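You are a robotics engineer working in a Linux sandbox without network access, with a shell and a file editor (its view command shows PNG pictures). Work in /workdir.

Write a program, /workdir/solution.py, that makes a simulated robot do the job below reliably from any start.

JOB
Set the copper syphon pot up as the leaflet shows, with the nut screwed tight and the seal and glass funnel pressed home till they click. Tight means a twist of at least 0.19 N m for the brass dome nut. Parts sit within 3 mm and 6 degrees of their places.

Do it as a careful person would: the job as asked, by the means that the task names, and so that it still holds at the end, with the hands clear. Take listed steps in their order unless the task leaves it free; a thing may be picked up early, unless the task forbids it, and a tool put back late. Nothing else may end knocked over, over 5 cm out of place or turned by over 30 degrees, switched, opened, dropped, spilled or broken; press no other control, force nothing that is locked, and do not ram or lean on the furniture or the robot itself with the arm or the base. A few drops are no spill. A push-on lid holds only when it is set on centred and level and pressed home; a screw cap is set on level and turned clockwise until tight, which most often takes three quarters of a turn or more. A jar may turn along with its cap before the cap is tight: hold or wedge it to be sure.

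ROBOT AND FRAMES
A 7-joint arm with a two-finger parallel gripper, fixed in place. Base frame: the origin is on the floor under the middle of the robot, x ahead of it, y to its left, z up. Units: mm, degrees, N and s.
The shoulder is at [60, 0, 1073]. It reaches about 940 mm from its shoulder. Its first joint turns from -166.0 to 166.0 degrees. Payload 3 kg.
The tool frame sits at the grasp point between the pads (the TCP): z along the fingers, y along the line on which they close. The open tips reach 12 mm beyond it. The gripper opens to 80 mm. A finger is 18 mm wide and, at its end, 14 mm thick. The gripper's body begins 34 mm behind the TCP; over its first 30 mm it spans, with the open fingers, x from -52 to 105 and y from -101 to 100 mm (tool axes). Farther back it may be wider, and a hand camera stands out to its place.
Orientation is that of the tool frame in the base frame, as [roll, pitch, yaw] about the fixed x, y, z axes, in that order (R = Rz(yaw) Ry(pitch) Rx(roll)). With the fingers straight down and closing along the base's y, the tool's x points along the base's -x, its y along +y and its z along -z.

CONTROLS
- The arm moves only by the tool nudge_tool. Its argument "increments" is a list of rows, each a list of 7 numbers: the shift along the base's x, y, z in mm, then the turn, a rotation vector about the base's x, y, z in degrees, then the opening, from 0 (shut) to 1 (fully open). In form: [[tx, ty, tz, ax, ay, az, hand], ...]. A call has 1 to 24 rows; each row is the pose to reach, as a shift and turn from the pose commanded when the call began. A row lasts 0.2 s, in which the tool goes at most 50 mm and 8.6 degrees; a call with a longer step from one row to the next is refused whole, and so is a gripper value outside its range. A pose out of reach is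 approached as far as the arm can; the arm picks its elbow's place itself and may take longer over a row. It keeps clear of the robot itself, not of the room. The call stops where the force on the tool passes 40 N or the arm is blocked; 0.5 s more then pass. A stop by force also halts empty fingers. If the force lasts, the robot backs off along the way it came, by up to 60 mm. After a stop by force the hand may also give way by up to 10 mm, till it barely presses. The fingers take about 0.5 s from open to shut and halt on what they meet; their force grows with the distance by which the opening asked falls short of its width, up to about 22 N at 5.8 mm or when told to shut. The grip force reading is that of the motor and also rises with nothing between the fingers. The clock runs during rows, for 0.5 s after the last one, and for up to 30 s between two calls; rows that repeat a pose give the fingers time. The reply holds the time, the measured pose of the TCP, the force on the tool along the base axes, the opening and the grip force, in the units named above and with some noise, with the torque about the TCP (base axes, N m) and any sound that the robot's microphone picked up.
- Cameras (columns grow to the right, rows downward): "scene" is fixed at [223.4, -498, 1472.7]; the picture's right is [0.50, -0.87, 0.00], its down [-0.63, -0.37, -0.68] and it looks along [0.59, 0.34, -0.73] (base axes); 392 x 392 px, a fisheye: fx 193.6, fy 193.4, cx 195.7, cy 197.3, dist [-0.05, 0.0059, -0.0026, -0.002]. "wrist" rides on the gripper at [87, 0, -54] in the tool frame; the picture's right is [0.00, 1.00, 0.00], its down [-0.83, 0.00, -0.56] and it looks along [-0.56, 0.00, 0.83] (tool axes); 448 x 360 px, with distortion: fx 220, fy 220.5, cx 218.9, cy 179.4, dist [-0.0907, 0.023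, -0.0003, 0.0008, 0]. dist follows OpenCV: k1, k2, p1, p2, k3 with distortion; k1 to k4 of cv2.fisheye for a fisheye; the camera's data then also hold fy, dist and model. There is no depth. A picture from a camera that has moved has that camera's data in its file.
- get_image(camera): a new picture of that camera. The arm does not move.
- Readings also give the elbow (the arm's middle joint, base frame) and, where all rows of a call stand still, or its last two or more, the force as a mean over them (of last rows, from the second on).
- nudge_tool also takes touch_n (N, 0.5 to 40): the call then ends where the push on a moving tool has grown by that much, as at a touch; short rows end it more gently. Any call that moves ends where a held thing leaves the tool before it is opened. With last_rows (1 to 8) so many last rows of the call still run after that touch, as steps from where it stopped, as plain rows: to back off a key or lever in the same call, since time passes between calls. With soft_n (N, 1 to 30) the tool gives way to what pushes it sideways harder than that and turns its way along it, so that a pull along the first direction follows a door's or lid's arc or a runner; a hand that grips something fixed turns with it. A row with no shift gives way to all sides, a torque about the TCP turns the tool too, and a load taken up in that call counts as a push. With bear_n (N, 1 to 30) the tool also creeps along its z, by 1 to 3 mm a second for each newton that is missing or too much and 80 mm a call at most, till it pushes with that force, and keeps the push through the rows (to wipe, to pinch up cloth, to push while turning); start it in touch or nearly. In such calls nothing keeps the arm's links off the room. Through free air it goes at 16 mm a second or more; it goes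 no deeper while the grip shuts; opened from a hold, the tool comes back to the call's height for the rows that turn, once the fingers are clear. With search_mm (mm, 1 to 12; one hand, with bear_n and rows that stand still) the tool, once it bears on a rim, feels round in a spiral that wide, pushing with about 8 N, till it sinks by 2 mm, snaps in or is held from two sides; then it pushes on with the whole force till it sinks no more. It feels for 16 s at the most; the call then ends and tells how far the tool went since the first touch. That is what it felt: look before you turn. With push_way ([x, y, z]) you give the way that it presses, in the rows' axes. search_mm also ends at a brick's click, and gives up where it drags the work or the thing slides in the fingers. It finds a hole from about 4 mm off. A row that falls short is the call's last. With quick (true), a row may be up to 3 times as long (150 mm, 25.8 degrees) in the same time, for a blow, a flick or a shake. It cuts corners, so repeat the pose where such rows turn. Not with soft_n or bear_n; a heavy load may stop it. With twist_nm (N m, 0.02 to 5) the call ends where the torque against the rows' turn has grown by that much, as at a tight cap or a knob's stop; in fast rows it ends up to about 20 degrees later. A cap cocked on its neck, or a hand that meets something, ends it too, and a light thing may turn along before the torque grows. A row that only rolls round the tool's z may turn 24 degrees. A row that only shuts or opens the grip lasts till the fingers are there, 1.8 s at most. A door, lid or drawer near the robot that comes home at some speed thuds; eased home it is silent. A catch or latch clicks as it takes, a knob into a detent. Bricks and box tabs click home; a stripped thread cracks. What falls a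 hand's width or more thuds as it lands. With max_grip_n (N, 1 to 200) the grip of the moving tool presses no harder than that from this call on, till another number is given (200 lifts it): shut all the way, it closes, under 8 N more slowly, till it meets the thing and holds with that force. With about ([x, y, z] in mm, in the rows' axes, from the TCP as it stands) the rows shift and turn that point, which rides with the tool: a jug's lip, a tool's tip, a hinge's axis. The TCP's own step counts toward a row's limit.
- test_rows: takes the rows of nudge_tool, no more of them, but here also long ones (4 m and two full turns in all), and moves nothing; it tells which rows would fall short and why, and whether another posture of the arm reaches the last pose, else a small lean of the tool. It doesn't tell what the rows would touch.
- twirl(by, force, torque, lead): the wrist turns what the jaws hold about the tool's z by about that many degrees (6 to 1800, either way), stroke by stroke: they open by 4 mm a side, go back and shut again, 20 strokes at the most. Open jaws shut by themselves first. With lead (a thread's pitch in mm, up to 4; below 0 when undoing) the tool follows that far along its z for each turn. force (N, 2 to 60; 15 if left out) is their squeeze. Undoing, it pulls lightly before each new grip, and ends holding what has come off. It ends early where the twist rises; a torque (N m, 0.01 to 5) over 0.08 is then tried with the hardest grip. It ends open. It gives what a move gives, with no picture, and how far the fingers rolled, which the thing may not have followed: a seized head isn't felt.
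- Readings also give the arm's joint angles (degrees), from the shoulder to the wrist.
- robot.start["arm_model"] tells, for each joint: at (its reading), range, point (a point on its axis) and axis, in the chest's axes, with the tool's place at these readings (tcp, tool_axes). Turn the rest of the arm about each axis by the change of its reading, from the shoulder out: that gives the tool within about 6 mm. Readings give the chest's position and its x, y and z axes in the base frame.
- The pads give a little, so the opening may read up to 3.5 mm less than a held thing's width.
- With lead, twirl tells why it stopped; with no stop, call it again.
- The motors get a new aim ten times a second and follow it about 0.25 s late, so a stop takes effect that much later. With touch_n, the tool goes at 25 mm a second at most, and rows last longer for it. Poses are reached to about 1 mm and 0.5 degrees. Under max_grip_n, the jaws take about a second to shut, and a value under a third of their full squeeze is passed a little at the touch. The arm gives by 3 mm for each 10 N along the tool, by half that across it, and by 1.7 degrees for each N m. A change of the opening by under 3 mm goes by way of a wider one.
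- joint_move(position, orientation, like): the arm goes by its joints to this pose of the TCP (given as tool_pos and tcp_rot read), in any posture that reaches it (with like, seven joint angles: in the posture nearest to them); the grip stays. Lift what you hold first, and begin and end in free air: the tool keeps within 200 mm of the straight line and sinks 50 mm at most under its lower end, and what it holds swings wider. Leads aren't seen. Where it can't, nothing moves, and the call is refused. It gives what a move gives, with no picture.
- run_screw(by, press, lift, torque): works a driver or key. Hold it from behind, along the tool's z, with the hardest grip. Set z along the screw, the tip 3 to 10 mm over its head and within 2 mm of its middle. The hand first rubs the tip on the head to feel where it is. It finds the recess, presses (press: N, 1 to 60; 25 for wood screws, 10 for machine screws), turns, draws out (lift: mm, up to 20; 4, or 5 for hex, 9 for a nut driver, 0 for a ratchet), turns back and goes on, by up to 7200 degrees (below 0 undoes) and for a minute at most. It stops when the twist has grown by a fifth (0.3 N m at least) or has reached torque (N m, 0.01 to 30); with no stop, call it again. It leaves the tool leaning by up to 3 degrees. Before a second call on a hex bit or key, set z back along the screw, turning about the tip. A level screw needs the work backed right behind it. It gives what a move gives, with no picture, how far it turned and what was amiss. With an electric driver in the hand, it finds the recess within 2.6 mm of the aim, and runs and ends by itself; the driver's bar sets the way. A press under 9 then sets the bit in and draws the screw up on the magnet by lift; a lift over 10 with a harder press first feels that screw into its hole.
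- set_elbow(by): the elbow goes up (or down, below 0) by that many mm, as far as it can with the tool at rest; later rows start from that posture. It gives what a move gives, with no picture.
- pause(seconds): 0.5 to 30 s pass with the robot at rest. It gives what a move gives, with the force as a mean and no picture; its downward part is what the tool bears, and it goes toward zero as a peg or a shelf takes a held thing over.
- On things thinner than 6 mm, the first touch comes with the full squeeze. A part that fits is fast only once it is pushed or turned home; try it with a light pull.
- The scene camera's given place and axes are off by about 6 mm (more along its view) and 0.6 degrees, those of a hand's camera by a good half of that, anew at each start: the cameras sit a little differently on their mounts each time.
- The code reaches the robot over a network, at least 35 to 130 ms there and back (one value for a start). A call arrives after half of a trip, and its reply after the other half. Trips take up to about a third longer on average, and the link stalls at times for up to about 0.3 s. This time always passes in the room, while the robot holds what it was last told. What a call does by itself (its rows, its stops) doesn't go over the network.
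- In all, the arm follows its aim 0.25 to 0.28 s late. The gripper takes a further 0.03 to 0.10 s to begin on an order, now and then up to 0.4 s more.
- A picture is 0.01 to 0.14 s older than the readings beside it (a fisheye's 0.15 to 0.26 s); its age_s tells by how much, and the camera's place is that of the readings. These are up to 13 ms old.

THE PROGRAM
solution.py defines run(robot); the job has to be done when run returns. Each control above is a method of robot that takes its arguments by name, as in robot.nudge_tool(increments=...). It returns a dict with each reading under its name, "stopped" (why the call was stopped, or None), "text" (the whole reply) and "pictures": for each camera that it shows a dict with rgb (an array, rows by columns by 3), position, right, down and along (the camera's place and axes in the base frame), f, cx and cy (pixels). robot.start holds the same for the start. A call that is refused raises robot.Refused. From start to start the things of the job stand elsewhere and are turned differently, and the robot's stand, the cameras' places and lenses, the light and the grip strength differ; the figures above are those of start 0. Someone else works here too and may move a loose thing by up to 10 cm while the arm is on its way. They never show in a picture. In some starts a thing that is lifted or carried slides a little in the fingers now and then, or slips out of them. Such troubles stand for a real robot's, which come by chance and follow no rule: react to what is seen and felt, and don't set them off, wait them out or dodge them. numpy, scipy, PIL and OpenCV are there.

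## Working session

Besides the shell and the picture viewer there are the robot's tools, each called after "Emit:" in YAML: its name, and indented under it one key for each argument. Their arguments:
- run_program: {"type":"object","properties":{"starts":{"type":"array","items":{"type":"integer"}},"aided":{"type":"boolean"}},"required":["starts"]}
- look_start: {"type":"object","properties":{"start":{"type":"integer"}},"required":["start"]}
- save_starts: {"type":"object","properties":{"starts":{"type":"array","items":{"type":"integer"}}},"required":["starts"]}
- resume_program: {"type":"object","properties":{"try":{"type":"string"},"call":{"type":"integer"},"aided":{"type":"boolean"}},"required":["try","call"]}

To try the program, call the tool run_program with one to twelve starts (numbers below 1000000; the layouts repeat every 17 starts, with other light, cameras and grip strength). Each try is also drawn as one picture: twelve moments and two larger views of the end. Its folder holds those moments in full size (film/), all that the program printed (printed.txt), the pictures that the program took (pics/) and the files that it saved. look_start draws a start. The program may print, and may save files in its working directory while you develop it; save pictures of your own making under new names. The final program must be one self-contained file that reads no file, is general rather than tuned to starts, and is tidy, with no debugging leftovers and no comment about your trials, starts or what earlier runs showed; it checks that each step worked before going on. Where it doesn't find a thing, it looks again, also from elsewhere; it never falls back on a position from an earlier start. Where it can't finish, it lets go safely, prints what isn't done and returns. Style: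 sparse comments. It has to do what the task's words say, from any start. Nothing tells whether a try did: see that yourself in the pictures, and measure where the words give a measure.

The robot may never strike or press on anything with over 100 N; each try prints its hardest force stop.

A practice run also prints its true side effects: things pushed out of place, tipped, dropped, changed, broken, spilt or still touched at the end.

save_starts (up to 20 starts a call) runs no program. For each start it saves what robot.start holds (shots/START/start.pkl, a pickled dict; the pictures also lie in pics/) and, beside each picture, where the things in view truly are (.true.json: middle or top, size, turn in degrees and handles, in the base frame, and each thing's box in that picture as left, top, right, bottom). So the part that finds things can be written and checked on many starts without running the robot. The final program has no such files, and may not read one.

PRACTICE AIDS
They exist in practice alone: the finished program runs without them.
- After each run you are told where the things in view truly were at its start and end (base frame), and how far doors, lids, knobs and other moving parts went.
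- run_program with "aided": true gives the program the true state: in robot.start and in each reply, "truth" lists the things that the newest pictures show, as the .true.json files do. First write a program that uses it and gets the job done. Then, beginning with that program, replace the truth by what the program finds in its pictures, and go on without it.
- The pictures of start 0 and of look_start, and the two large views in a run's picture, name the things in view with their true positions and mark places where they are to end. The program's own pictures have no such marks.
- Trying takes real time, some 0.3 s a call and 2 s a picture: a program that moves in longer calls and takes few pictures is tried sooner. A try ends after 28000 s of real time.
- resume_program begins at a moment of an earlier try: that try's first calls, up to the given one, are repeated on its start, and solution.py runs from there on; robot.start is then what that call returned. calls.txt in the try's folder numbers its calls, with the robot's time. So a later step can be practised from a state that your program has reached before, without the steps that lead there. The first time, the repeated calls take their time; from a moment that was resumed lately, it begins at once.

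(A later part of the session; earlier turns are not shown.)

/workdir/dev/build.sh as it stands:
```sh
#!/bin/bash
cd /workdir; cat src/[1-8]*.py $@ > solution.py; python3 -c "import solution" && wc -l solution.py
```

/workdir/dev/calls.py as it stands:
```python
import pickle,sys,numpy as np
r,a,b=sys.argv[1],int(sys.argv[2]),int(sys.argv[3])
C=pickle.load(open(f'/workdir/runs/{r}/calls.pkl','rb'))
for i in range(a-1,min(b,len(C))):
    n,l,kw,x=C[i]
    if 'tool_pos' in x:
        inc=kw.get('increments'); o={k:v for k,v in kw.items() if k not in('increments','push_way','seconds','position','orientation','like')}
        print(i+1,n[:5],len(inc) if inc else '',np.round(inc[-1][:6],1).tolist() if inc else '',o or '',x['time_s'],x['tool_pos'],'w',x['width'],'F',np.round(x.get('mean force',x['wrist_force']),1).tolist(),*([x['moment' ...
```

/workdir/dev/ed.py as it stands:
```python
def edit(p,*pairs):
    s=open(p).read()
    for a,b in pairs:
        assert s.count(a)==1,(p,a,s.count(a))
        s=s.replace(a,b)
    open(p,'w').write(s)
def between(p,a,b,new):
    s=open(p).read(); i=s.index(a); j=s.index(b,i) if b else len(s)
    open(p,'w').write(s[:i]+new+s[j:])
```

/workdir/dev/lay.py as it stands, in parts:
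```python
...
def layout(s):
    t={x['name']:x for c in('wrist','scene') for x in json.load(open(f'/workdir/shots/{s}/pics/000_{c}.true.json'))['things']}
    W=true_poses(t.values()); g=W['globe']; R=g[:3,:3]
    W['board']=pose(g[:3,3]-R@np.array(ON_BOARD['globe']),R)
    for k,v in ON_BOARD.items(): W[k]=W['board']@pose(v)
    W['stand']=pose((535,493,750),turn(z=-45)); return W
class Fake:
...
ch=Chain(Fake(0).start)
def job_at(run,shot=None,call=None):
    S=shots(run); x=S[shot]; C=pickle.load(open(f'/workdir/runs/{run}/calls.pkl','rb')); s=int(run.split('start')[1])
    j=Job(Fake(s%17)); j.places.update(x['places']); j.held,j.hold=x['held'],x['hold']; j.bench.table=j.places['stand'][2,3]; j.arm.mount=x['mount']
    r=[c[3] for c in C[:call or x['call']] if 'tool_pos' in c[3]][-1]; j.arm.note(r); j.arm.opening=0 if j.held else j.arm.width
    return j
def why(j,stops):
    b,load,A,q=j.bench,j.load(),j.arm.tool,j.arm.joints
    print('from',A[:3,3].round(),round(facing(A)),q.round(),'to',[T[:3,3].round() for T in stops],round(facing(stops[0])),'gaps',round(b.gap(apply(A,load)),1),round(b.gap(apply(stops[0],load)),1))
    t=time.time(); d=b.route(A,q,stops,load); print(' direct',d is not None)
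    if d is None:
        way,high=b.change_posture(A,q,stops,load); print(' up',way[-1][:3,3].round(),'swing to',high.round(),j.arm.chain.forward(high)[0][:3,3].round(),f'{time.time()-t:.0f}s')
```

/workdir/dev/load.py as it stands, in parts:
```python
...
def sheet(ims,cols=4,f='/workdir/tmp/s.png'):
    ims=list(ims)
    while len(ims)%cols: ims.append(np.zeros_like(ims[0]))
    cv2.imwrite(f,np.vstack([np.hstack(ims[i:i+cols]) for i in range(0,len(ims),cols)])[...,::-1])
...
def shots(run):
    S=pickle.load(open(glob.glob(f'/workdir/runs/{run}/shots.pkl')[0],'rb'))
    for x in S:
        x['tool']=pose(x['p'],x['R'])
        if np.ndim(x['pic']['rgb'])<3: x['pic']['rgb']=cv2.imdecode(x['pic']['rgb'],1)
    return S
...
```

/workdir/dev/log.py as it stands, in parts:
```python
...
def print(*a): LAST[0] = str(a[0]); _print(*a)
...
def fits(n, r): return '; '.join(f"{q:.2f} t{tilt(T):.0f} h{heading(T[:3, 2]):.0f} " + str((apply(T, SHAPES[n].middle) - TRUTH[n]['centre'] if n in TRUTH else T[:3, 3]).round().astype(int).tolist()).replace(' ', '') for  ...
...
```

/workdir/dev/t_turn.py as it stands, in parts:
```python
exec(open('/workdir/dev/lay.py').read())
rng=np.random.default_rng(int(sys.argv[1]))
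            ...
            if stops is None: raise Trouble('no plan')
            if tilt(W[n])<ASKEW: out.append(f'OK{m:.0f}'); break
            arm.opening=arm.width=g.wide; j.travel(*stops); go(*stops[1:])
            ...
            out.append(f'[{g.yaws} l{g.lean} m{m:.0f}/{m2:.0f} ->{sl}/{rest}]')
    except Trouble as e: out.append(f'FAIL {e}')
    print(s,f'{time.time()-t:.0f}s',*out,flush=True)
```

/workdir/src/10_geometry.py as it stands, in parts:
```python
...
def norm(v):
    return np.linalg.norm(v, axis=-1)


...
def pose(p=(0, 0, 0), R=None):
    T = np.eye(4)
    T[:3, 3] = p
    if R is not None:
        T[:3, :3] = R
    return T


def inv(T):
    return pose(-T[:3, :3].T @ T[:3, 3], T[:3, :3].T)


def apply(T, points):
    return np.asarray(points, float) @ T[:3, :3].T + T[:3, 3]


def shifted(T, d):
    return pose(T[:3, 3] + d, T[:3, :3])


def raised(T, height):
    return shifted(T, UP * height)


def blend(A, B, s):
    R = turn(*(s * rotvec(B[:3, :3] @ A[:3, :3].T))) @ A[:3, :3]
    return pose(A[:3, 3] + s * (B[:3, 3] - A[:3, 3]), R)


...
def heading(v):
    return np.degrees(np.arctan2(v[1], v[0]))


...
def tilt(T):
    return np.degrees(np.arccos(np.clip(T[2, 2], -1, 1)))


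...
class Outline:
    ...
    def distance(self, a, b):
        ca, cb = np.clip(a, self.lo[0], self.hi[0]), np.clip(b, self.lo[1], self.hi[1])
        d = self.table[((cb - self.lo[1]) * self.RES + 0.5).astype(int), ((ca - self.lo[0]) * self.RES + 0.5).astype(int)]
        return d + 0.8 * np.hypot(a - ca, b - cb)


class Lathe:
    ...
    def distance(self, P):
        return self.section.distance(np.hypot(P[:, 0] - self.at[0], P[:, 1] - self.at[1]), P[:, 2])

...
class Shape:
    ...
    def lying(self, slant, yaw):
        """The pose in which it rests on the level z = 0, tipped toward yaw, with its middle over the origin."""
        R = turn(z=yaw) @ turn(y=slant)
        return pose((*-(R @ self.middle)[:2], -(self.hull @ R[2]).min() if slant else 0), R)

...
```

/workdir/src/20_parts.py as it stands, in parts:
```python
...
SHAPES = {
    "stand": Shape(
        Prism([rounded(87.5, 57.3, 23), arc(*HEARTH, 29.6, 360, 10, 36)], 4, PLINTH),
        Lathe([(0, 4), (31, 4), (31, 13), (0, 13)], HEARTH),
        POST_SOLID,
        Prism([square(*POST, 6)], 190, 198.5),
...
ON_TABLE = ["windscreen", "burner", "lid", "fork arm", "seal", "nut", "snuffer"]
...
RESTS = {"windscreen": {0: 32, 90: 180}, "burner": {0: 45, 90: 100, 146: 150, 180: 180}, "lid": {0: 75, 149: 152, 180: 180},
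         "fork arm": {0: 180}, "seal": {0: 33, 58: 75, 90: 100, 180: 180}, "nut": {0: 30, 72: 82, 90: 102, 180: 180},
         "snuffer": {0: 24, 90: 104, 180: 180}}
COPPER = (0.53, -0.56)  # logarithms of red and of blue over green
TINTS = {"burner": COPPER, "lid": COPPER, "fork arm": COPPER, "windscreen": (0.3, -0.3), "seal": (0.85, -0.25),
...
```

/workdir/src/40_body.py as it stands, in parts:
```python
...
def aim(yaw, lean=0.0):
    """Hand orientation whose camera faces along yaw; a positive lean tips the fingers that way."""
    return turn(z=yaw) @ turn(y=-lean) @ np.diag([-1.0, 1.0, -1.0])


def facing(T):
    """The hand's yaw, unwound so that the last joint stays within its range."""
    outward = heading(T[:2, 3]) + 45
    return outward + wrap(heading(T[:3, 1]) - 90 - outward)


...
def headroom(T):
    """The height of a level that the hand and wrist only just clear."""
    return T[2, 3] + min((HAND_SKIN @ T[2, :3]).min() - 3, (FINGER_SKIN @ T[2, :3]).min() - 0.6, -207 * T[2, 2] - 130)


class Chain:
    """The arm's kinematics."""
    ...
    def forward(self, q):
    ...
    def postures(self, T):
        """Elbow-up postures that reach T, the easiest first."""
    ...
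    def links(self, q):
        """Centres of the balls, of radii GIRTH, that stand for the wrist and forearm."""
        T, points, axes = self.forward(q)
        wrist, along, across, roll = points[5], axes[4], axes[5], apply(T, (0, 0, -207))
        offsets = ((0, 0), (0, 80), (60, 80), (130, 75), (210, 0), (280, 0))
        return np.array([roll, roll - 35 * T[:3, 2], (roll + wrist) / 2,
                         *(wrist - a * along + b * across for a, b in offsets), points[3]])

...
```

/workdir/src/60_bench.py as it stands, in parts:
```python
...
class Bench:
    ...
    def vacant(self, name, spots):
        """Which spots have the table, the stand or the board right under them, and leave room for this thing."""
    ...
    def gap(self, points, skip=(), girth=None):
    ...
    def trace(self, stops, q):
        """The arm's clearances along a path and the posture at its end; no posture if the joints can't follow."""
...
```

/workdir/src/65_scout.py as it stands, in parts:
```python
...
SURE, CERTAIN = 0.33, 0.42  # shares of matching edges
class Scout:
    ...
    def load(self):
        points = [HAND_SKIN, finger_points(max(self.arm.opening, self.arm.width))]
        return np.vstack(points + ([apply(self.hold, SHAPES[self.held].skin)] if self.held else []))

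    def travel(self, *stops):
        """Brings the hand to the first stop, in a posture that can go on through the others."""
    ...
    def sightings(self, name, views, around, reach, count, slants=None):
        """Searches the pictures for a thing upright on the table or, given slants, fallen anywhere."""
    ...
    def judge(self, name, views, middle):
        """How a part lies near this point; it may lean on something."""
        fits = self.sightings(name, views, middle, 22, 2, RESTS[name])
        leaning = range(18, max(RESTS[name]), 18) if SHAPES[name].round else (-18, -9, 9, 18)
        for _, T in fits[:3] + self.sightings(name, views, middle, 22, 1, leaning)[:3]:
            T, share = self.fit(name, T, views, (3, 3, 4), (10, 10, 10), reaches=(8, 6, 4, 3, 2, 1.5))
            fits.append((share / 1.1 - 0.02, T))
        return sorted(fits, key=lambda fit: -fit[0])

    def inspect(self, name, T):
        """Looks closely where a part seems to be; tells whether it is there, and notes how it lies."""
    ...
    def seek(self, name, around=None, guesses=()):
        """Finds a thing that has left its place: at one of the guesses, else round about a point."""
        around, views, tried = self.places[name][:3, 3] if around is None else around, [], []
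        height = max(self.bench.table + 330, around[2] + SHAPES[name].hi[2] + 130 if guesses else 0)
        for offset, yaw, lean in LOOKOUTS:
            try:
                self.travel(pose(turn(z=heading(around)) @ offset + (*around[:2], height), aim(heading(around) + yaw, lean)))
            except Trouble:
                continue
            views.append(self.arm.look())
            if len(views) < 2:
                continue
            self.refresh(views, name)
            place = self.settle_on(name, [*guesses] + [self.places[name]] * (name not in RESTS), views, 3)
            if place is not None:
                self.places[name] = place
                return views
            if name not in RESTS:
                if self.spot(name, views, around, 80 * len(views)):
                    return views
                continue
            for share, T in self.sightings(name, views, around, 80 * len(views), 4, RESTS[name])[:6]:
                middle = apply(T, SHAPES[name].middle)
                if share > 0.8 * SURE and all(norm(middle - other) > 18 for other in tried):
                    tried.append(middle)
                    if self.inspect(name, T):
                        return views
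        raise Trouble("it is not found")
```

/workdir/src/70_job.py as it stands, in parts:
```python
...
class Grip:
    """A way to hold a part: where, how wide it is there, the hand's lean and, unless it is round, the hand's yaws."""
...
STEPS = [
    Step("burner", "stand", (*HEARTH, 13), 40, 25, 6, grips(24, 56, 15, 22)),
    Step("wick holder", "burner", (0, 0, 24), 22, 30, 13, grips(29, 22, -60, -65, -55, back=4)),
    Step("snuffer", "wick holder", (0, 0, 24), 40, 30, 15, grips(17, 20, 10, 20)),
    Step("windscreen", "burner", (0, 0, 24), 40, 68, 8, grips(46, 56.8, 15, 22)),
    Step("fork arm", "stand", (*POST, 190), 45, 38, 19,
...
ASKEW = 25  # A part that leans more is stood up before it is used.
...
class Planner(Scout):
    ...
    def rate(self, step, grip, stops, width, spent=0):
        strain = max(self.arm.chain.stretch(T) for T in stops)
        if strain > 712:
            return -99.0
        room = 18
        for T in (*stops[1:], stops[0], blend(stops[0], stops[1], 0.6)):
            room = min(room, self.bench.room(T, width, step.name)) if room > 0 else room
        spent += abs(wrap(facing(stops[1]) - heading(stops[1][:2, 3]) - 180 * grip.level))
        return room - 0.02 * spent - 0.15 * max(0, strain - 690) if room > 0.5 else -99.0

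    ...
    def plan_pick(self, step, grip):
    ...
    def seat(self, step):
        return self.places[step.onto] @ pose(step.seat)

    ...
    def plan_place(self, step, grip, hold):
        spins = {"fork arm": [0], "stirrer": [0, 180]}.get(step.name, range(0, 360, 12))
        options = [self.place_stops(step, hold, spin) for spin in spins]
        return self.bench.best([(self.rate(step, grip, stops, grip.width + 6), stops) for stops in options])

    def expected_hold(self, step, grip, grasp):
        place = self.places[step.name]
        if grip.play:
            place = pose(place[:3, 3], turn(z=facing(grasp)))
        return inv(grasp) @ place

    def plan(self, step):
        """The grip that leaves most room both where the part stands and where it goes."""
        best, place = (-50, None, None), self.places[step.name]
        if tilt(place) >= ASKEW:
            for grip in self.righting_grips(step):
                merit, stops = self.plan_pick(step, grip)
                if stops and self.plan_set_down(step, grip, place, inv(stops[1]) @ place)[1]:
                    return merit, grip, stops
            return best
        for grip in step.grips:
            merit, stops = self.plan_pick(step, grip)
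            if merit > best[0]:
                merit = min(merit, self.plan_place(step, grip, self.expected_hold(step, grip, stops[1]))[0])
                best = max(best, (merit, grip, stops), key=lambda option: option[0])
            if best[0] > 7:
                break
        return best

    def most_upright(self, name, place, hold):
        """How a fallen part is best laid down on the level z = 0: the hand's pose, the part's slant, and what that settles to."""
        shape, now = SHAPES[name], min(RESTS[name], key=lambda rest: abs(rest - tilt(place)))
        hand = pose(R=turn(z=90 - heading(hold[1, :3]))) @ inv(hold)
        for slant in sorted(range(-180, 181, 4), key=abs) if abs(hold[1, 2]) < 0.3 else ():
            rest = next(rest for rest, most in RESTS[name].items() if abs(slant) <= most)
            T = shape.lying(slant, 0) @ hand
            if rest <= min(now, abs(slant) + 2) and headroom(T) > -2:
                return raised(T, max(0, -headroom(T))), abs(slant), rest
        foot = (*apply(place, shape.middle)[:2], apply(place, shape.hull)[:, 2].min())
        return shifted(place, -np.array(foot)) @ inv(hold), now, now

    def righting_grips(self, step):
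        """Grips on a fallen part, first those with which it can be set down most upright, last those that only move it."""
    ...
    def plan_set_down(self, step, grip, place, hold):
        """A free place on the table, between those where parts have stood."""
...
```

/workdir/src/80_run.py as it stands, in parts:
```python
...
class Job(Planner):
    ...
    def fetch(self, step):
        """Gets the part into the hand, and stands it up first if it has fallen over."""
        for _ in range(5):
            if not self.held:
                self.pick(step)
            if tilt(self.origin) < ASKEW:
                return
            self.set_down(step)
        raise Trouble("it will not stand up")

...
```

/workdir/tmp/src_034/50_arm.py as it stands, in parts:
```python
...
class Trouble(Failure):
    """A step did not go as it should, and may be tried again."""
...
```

```bash
cd /workdir && cat > dev/x5.py <<'E'
exec(open('dev/lay.py').read())
S=shots('036_start51'); ims=[S[i]['pic']['rgb'][::-1,::-1] for i in (19,21,22)]
for i in (18,21,22): print({n:(S[i]['places'][n][:3,3].round().tolist(), S[i]['truth'][n]['centre']) for n in ('seal','nut','snuffer')})
j=job_at('036_start51',21,118); print(j.arm.tool.round(2), facing(j.arm.tool))
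for n,T in j.places.items(): print(n, SHAPES[n].distance(apply(inv(T)@j.arm.tool,j.load())).min().round(1),end='; ')
print(apply(j.arm.tool,j.load())[:,2].min(), headroom(j.arm.tool), (j.arm.chain.links(j.arm.joints)[:,2]-Chain.GIRTH).round())
S=shots('036_start52'); ks=[i for i,x in enumerate(S) if 251<x['call']<267]; ims+=[S[i]['pic']['rgb'][::-1,::-1] for i in ks[:3]]
sheet(ims,3)
E
python3 dev/x5.py; python3 dev/calls.py 036_start51 112 119 m
```

```text
{'seal': ([450.0, 400.0, 750.0], [451.0, 400.0, 760.0]), 'nut': ([420.0, 578.0, 750.0], [427.0, 428.0, 762.0]), 'snuffer': ([492.0, 339.0, 750.0], [492.0, 338.0, 761.0])}
{'seal': ([451.0, 400.0, 750.0], [451.0, 400.0, 760.0]), 'nut': ([418.0, 432.0, 759.0], [427.0, 428.0, 762.0]), 'snuffer': ([492.0, 338.0, 750.0], [492.0, 338.0, 761.0])}
{'seal': ([451.0, 400.0, 750.0], [451.0, 400.0, 760.0]), 'nut': ([418.0, 432.0, 759.0], [427.0, 428.0, 762.0]), 'snuffer': ([492.0, 338.0, 750.0], [492.0, 338.0, 761.0])}
[[  0.88  -0.37  -0.29 432.6 ]
 [ -0.35  -0.93   0.12 425.2 ]
 [ -0.31  -0.    -0.95 784.4 ]
 [  0.     0.     0.     1.  ]] 158.06893232853585
stand 9.5; board 117.7; wick holder 160.5; globe 118.0; funnel 184.1; filter 206.0; stirrer 190.7; windscreen 109.5; burner 55.9; lid 151.1; fork arm 113.7; seal 1.0; snuffer 38.4; nut 10.6; 769.9827628252215 769.4191770426282 [ 946.  980.  943.  950.  965. 1022. 1082. 1111. 1165. 1193.]
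113 nudge 2 [1.3, -0.3, 0.7, -0.0, -0.1, 0.1]  279.2 [445.8, 420.8, 823.4] w 43.5 F [-0.2, 0.0, -0.3] [0.01, -0.01, 0.02] [180.0, 18.1, -21.9] [-100.0, -37.0, 142.0, 113.0, 49.0, 56.0, -148.0]  
114 nudge 2 [-0.4, 0.0, 0.0, -0.0, -0.1, 0.1]  280.1 [446.1, 419.9, 823.4] w 43.5 F [-0.8, -0.7, -0.5] [0.03, 0.0, -0.03] [180.0, 18.1, -21.9] [-100.0, -37.0, 141.0, 114.0, 49.0, 56.0, -148.0]  
115 nudge 2 [-0.8, 0.7, 0.0, -0.0, -0.1, 0.1]  281.1 [445.3, 421.4, 823.1] w 43.5 F [0.7, 0.5, 0.5] [0.0, 0.01, 0.0] [180.0, 17.6, -21.6] [-100.0, -37.0, 141.0, 114.0, 49.0, 56.0, -148.0]  
116 nudge 2 [-0.1, -0.3, 0.2, 0.1, 0.4, -0.2]  282.1 [445.2, 421.5, 823.1] w 43.5 F [0.3, 0.6, -0.3] [0.02, 0.0, -0.03] [180.0, 17.6, -21.6] [-100.0, -37.0, 141.0, 114.0, 49.0, 56.0, -148.0]  
117 nudge 11 [-15.0, 5.3, -49.1, 0.1, 0.4, -0.2] {'touch_n': 4} 284.8 [433.4, 425.6, 784.1] w 43.9 F [0.0, 0.3, 1.2] [-0.05, 0.01, 0.01] [180.0, 18.1, -22.0] [-98.0, -42.0, 141.0, 113.0, 56.0, 54.0, -151.0] stopped in row 11: the force on the tool changed by as much  
118 nudge 3 [0.0, 0.0, 0.0, 0.0, 0.0, 0.0]  286.0 [432.6, 425.2, 784.4] w 43.9 F [0.0, -0.2, -0.2] [-0.01, 0.01, 0.03] [-179.9, 18.1, -21.9] [-98.0, -42.0, 141.0, 113.0, 56.0, 54.0, -151.0]  
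119 nudge 6 [12.5, -4.4, 39.0, -0.1, -0.1, 0.1]  287.7 [446.1, 420.8, 823.6] w 43.9 F [-0.1, 0.0, -0.9] [-0.01, 0.02, 0.02] [179.8, 18.5, -22.0] [-97.0, -39.0, 138.0, 113.0, 52.0, 58.0, -149.0]  
```

View /workdir/tmp/s.png

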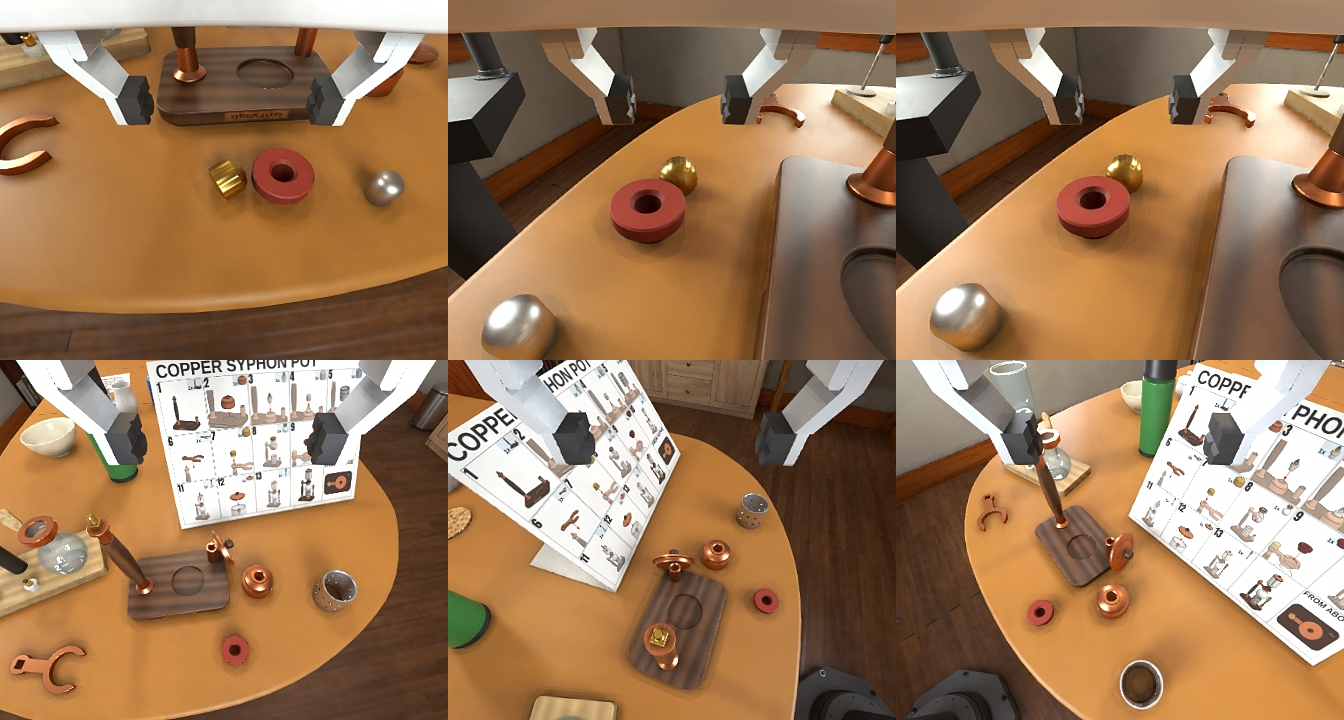

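```bash
cd /workdir && cat > tmp/e.py <<'E'
exec(open('dev/ed.py').read())
between('src/70_job.py','''        best, place = (-50, None, None), self.places[step.name]
''','''    def most_upright''','''        best, place = (-50, None, None), self.places[step.name]
        for grip in step.grips if tilt(place) < ASKEW else ():
            merit, stops = self.plan_pick(step, grip)
            if merit > best[0]:
                merit = min(merit, self.plan_place(step, grip, self.expected_hold(step, grip, stops[1]))[0])
                best = max(best, (merit, grip, stops), key=lambda option: option[0])
            if best[0] > 7:
                break
        if best[2] is None and step.name in RESTS:
            for grip in self.moving_grips(step) if tilt(place) < ASKEW else self.righting_grips(step):
                merit, stops = self.plan_pick(step, grip)
                if stops and self.plan_set_down(step, grip, place, inv(stops[1]) @ place)[1]:
                    return merit, grip, stops
        return best

    def moving_grips(self, step):
        """Leaning grips, to get a part out of a tight corner."""
        return [Grip(grip.point, grip.width, lean, 4, grip.yaws) for lean in (30, -30, 42, -42, 52, -52) for grip in step.grips]

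''')
edit('src/70_job.py',
("        for T in (*stops[1:], stops[0], blend(stops[0], stops[1], 0.6)):","        for T in (*stops[1:], *(blend(stops[0], stops[1], share) for share in (0, 0.6, 0.8))):"))
edit('src/80_run.py',
('''"""Gets the part into the hand, and stands it up first if it has fallen over."""''','''"""Gets the part into the hand; if it has fallen over or is hemmed in, it is first stood up in the open."""'''),
("            if tilt(self.origin) < ASKEW:\n                return","            if self.grip in step.grips:\n                return"))
edit('src/65_scout.py',
('''        leaning = range(18, max(RESTS[name]), 18) if SHAPES[name].round else (-18, -9, 9, 18)
        for _, T in fits[:3] + self.sightings(name, views, middle, 22, 1, leaning)[:3]:
''','''        for _, T in fits[:3] + self.sightings(name, views, middle, 22, 1, LEANS[name])[:3]:
'''),
('''            for share, T in self.sightings(name, views, around, 80 * len(views), 4, RESTS[name])[:6]:
                middle = apply(T, SHAPES[name].middle)
                if share > 0.8 * SURE and all(norm(middle - other) > 18 for other in tried):
                    tried.append(middle)
                    if self.inspect(name, T):
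                        return views
''','''            for slants, reach in [(RESTS[name], 80 * len(views))] + [(LEANS[name], 150)] * (len(views) == 3):
                for share, T in self.sightings(name, views, around, reach, 4, slants)[:6]:
                    middle = apply(T, SHAPES[name].middle)
                    if share > 0.8 * SURE and all(norm(middle - other) > 18 for other in tried):
                        tried.append(middle)
                        if self.inspect(name, T):
                            return views
'''))
edit('src/20_parts.py',
('COPPER = (','LEANS = {name: range(18, max(rests), 18) or (-18, -9, 9, 18) for name, rests in RESTS.items()}  # against something else\nCOPPER = ('))
E
python3 tmp/e.py; sed -n 60,90p src/70_job.py; cat > dev/t_corner.py <<'E'
exec(open('/workdir/dev/lay.py').read())
rng=np.random.default_rng(int(sys.argv[1]))
for trial in range(int(sys.argv[2])):
    s=rng.integers(17); j=Job(Fake(s)); W=j.places; W.update(layout(s)); j.homes=[W[n][:3,3] for n in ON_TABLE]; arm=j.arm; out=[]
    n=rng.choice(sys.argv[3:] or ON_TABLE+['nut','fork arm']); st=next(x for x in STEPS if x.name==n)
    for x in STEPS[:STEPS.index(st)]: W[x.name]=j.seat(x)
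    home=W[n][:3,3]; seat=j.seat(st)[:3,3]
    for _ in range(1000):
        p=home+rng.uniform(0.3,1)*(seat-home)+np.r_[rng.normal(0,25,2),0]; p[2]=750+rng.choice([0,18]); 
        W[n]=shifted(SHAPES[n].lying(0,heading(W[n][:3,0])+rng.normal(0,20)),p)
        if j.bench.vacant(n,p[None])[0] and j.bench.gap(apply(raised(W[n],3),SHAPES[n].skin),[n])>1: break
    arm.tool=pose((480,470,1260),aim(45)); arm.joints=ch.postures(arm.tool)[0]
    def go(*stops,**k):
        q=j.bench.trace([arm.tool,*stops],arm.joints)[1]
        if q is None: raise Trouble('go')
        arm.tool,arm.joints=stops[-1],q
    def swing(q): arm.joints=q; arm.tool=ch.forward(q)[0]; out.append('S')
    arm.go,arm.swing=go,swing; t=time.time()
    out.append(f'{n} at {apply(inv(W["stand"]),p).round()}:')
    try:
        for k in range(5):
            m,g,stops=j.plan(st)
            if stops is None: raise Trouble('no plan')
            if g in st.grips: out.append(f'OK{m:.0f}'); break
            arm.opening=arm.width=g.wide; j.travel(*stops); go(*stops[1:])
            j.hold=j.expected_hold(st,g,stops[1]); j.held=n; O=W.pop(n); arm.opening=arm.width=g.width
            m2,stops=j.plan_set_down(st,g,O,j.hold); j.travel(*stops); go(*stops[1:]); j.held=None
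            W[n]=stops[1]@j.hold
            out.append(f'[{g.yaws} l{g.lean} m{m:.0f}/{m2:.0f} t{tilt(W[n]):.0f} z{W[n][2,3]:.0f}]')
    except Trouble as e: out.append(f'FAIL {e}')
    print(s,f'{time.time()-t:.0f}s',*out,flush=True)
E
timeout 550 python3 dev/t_corner.py 1 25 > tmp/j1.txt & timeout 550 python3 dev/t_corner.py 2 25 > tmp/j2.txt; wait; cat tmp/j[12].txt | sort -k3,3
```

```text
        place = self.places[step.name]
        askew = turn(*unit(np.cross(UP, place[:3, 2])) * tilt(place) * (tilt(place) < ASKEW))
        grasp = backed(pose(apply(place, grip.point), askew @ aim(yaw, grip.lean)), grip.back)
        lifted = raised(grasp, step.lift)
        return [backed(grasp, 80), grasp, lifted, backed(lifted, 70)] if grip.level else [backed(grasp, 55), grasp, lifted]

    def plan_pick(self, step, grip):
        place = self.places[step.name]
        outward = heading(place[:2, 3] - self.arm.chain.shoulder[:2])
        if grip.yaws:
            choices = [(heading(place[:3, 0 if tilt(place) < ASKEW else 2]) + yaw + off, 5 * abs(off))
                       for yaw in grip.yaws for off in range(-grip.play, grip.play + 1, 5)]
        else:
            choices = [(outward + off, 0) for off in (range(132, 229, 3) if grip.level else range(-108, 200, 6))]
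        options = [(self.pick_stops(step, grip, yaw), spent) for yaw, spent in choices]
        return self.bench.best([(self.rate(step, grip, stops, grip.wide, spent), stops) for stops, spent in options])

    def seat(self, step):
        return self.places[step.onto] @ pose(step.seat)

    def place_stops(self, step, hold, spin):
        home = self.seat(step) @ pose(R=turn(z=spin)) @ inv(hold)
        stops = [raised(home, step.rise), home, backed(home, 55)]
        if step.name in SIDEWAYS:
            stops.insert(0, shifted(stops[0], SIDEWAYS[step.name] * self.places["stand"][:3, 0]))
        return stops

    def plan_place(self, step, grip, hold):
        spins = {"fork arm": [0], "stirrer": [0, 180]}.get(step.name, range(0, 360, 12))
        options = [self.place_stops(step, hold, spin) for spin in spins]
        return self.bench.best([(self.rate(step, grip, stops, grip.width + 6), stops) for stops in options])
1 3s burner at [ 87. -14.  18.]: OK16
11 2s burner at [84. -2. 18.]: OK16
11 3s burner at [ 34. -47.  18.]: OK16
11 3s burner at [60. -4. 18.]: OK16
13 3s burner at [ 58. -20.  18.]: OK16
16 3s burner at [-12.  14.  18.]: OK3
2 3s burner at [50. -6. 18.]: OK16
4 2s burner at [ 72. -14.  18.]: OK16
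4 3s burner at [ 62. -16.  18.]: OK16
8 2s burner at [74. -5. 18.]: OK16
10 0s fork arm at [-165.  -78.    0.]: OK5
15 0s fork arm at [-184.  -37.    0.]: OK18
15 8s fork arm at [-143.   -8.    0.]: [(0, 180) l-42 m5/9 t0 z750] OK14
2 0s fork arm at [-131.  -98.    0.]: OK18
4 0s fork arm at [-159.  -67.    0.]: OK18
6 0s fork arm at [-154.  -50.    0.]: OK5
7 1s fork arm at [-171.  -77.    0.]: OK16
11 31s lid at [ 85. -11.  18.]: S S [None l30 m4/18 t0 z750] OK18
13 3s lid at [153.  31.   0.]: OK17
14 3s lid at [174. -18.   0.]: OK17
16 2s lid at [203.  85.   0.]: OK18
16 3s lid at [170.  50.   0.]: OK18
2 131s lid at [112.  88.   0.]: S FAIL no clear way
2 3s lid at [129.  25.   0.]: OK17
3 5s lid at [142.  50.   0.]: OK13
8 3s lid at [184.  40.   0.]: OK18
9 3s lid at [147.  35.   0.]: OK17
0 3s nut at [-135.   -2.    0.]: OK13
16 16s nut at [-12. -79.   0.]: S [None l30 m8/8 t0 z750] OK18
16 40s nut at [-53. -50.  18.]: S S [None l30 m14/8 t0 z750] OK18
3 17s nut at [-14. -38.  18.]: S [None l30 m3/8 t0 z750] OK18
4 16s nut at [-35. -54.  18.]: S [None l30 m17/8 t0 z750] OK18
6 2s nut at [ -56. -105.    0.]: OK18
7 2s nut at [-86.  -9.  18.]: FAIL no plan
0 3s seal at [ 28. -95.   0.]: OK3
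11 3s seal at [125. -96.   0.]: OK18
15 3s seal at [ 62. -99.   0.]: OK14
16 2s seal at [ 77. -93.   0.]: OK15
6 2s seal at [110. -56.   0.]: OK13
8 21s seal at [ 35. -50.  18.]: S [None l42 m5/3 t4 z751] OK18
9 3s seal at [166. -78.   0.]: OK18
13 1s snuffer at [  2. -88.   0.]: OK17
16 2s snuffer at [ 22. -76.   0.]: OK13
10 4s windscreen at [144.  -7.   0.]: OK17
13 4s windscreen at [ 66. -49.  18.]: OK17
14 3s windscreen at [ 78. -26.  18.]: OK17
4 3s windscreen at [147. -63.   0.]: OK17
6 3s windscreen at [141. -19.   0.]: OK17
7 4s windscreen at [138. -17.   0.]: OK17
8 3s windscreen at [109. -62.   0.]: OK17
```

```bash
cd /workdir && grep -n "LEANS\|moving_grips\|core" src/*.py | cut -c1-150 && rm -rf tmp/src_036 && cp -r src tmp/src_036 && dev/build.sh dev/log.py && grep -c "harness" solution.py; du -sh runs tmp shots; df -h /workdir | tail -1
```

```text
src/10_geometry.py:214:    """A rigid body made of lathes and prisms, with its origin at the middle of its foot; its core is what it rests on."""
src/10_geometry.py:216:    def __init__(self, *solids, core=None):
src/10_geometry.py:217:        self.solids, self.core = solids, core or solids[0]
src/10_geometry.py:218:        self.hull = self.core.skin(4)
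src/20_parts.py:31:                        (0, 22)]), core=Lathe([(0, 0), (9, 0), (9, 12), (13, 12), (13, 17), (9, 22), (0, 22)])),
src/20_parts.py:55:LEANS = {name: range(18, max(rests), 18) or (-18, -9, 9, 18) for name, rests in RESTS.items()}  # against something else
src/65_scout.py:177:        for _, T in fits[:3] + self.sightings(name, views, middle, 22, 1, LEANS[name])[:3]:
src/65_scout.py:217:            for slants, reach in [(RESTS[name], 80 * len(views))] + [(LEANS[name], 150)] * (len(views) == 3):
src/70_job.py:109:            for grip in self.moving_grips(step) if tilt(place) < ASKEW else self.righting_grips(step):
src/70_job.py:115:    def moving_grips(self, step):
src/70_job.py:134:        r, z = shape.core.outline.a.T
1724 solution.py
0
1.5G	runs
8.8M	tmp
23M	shots
/dev/vda        252G  2.9G   79G   4% /
```

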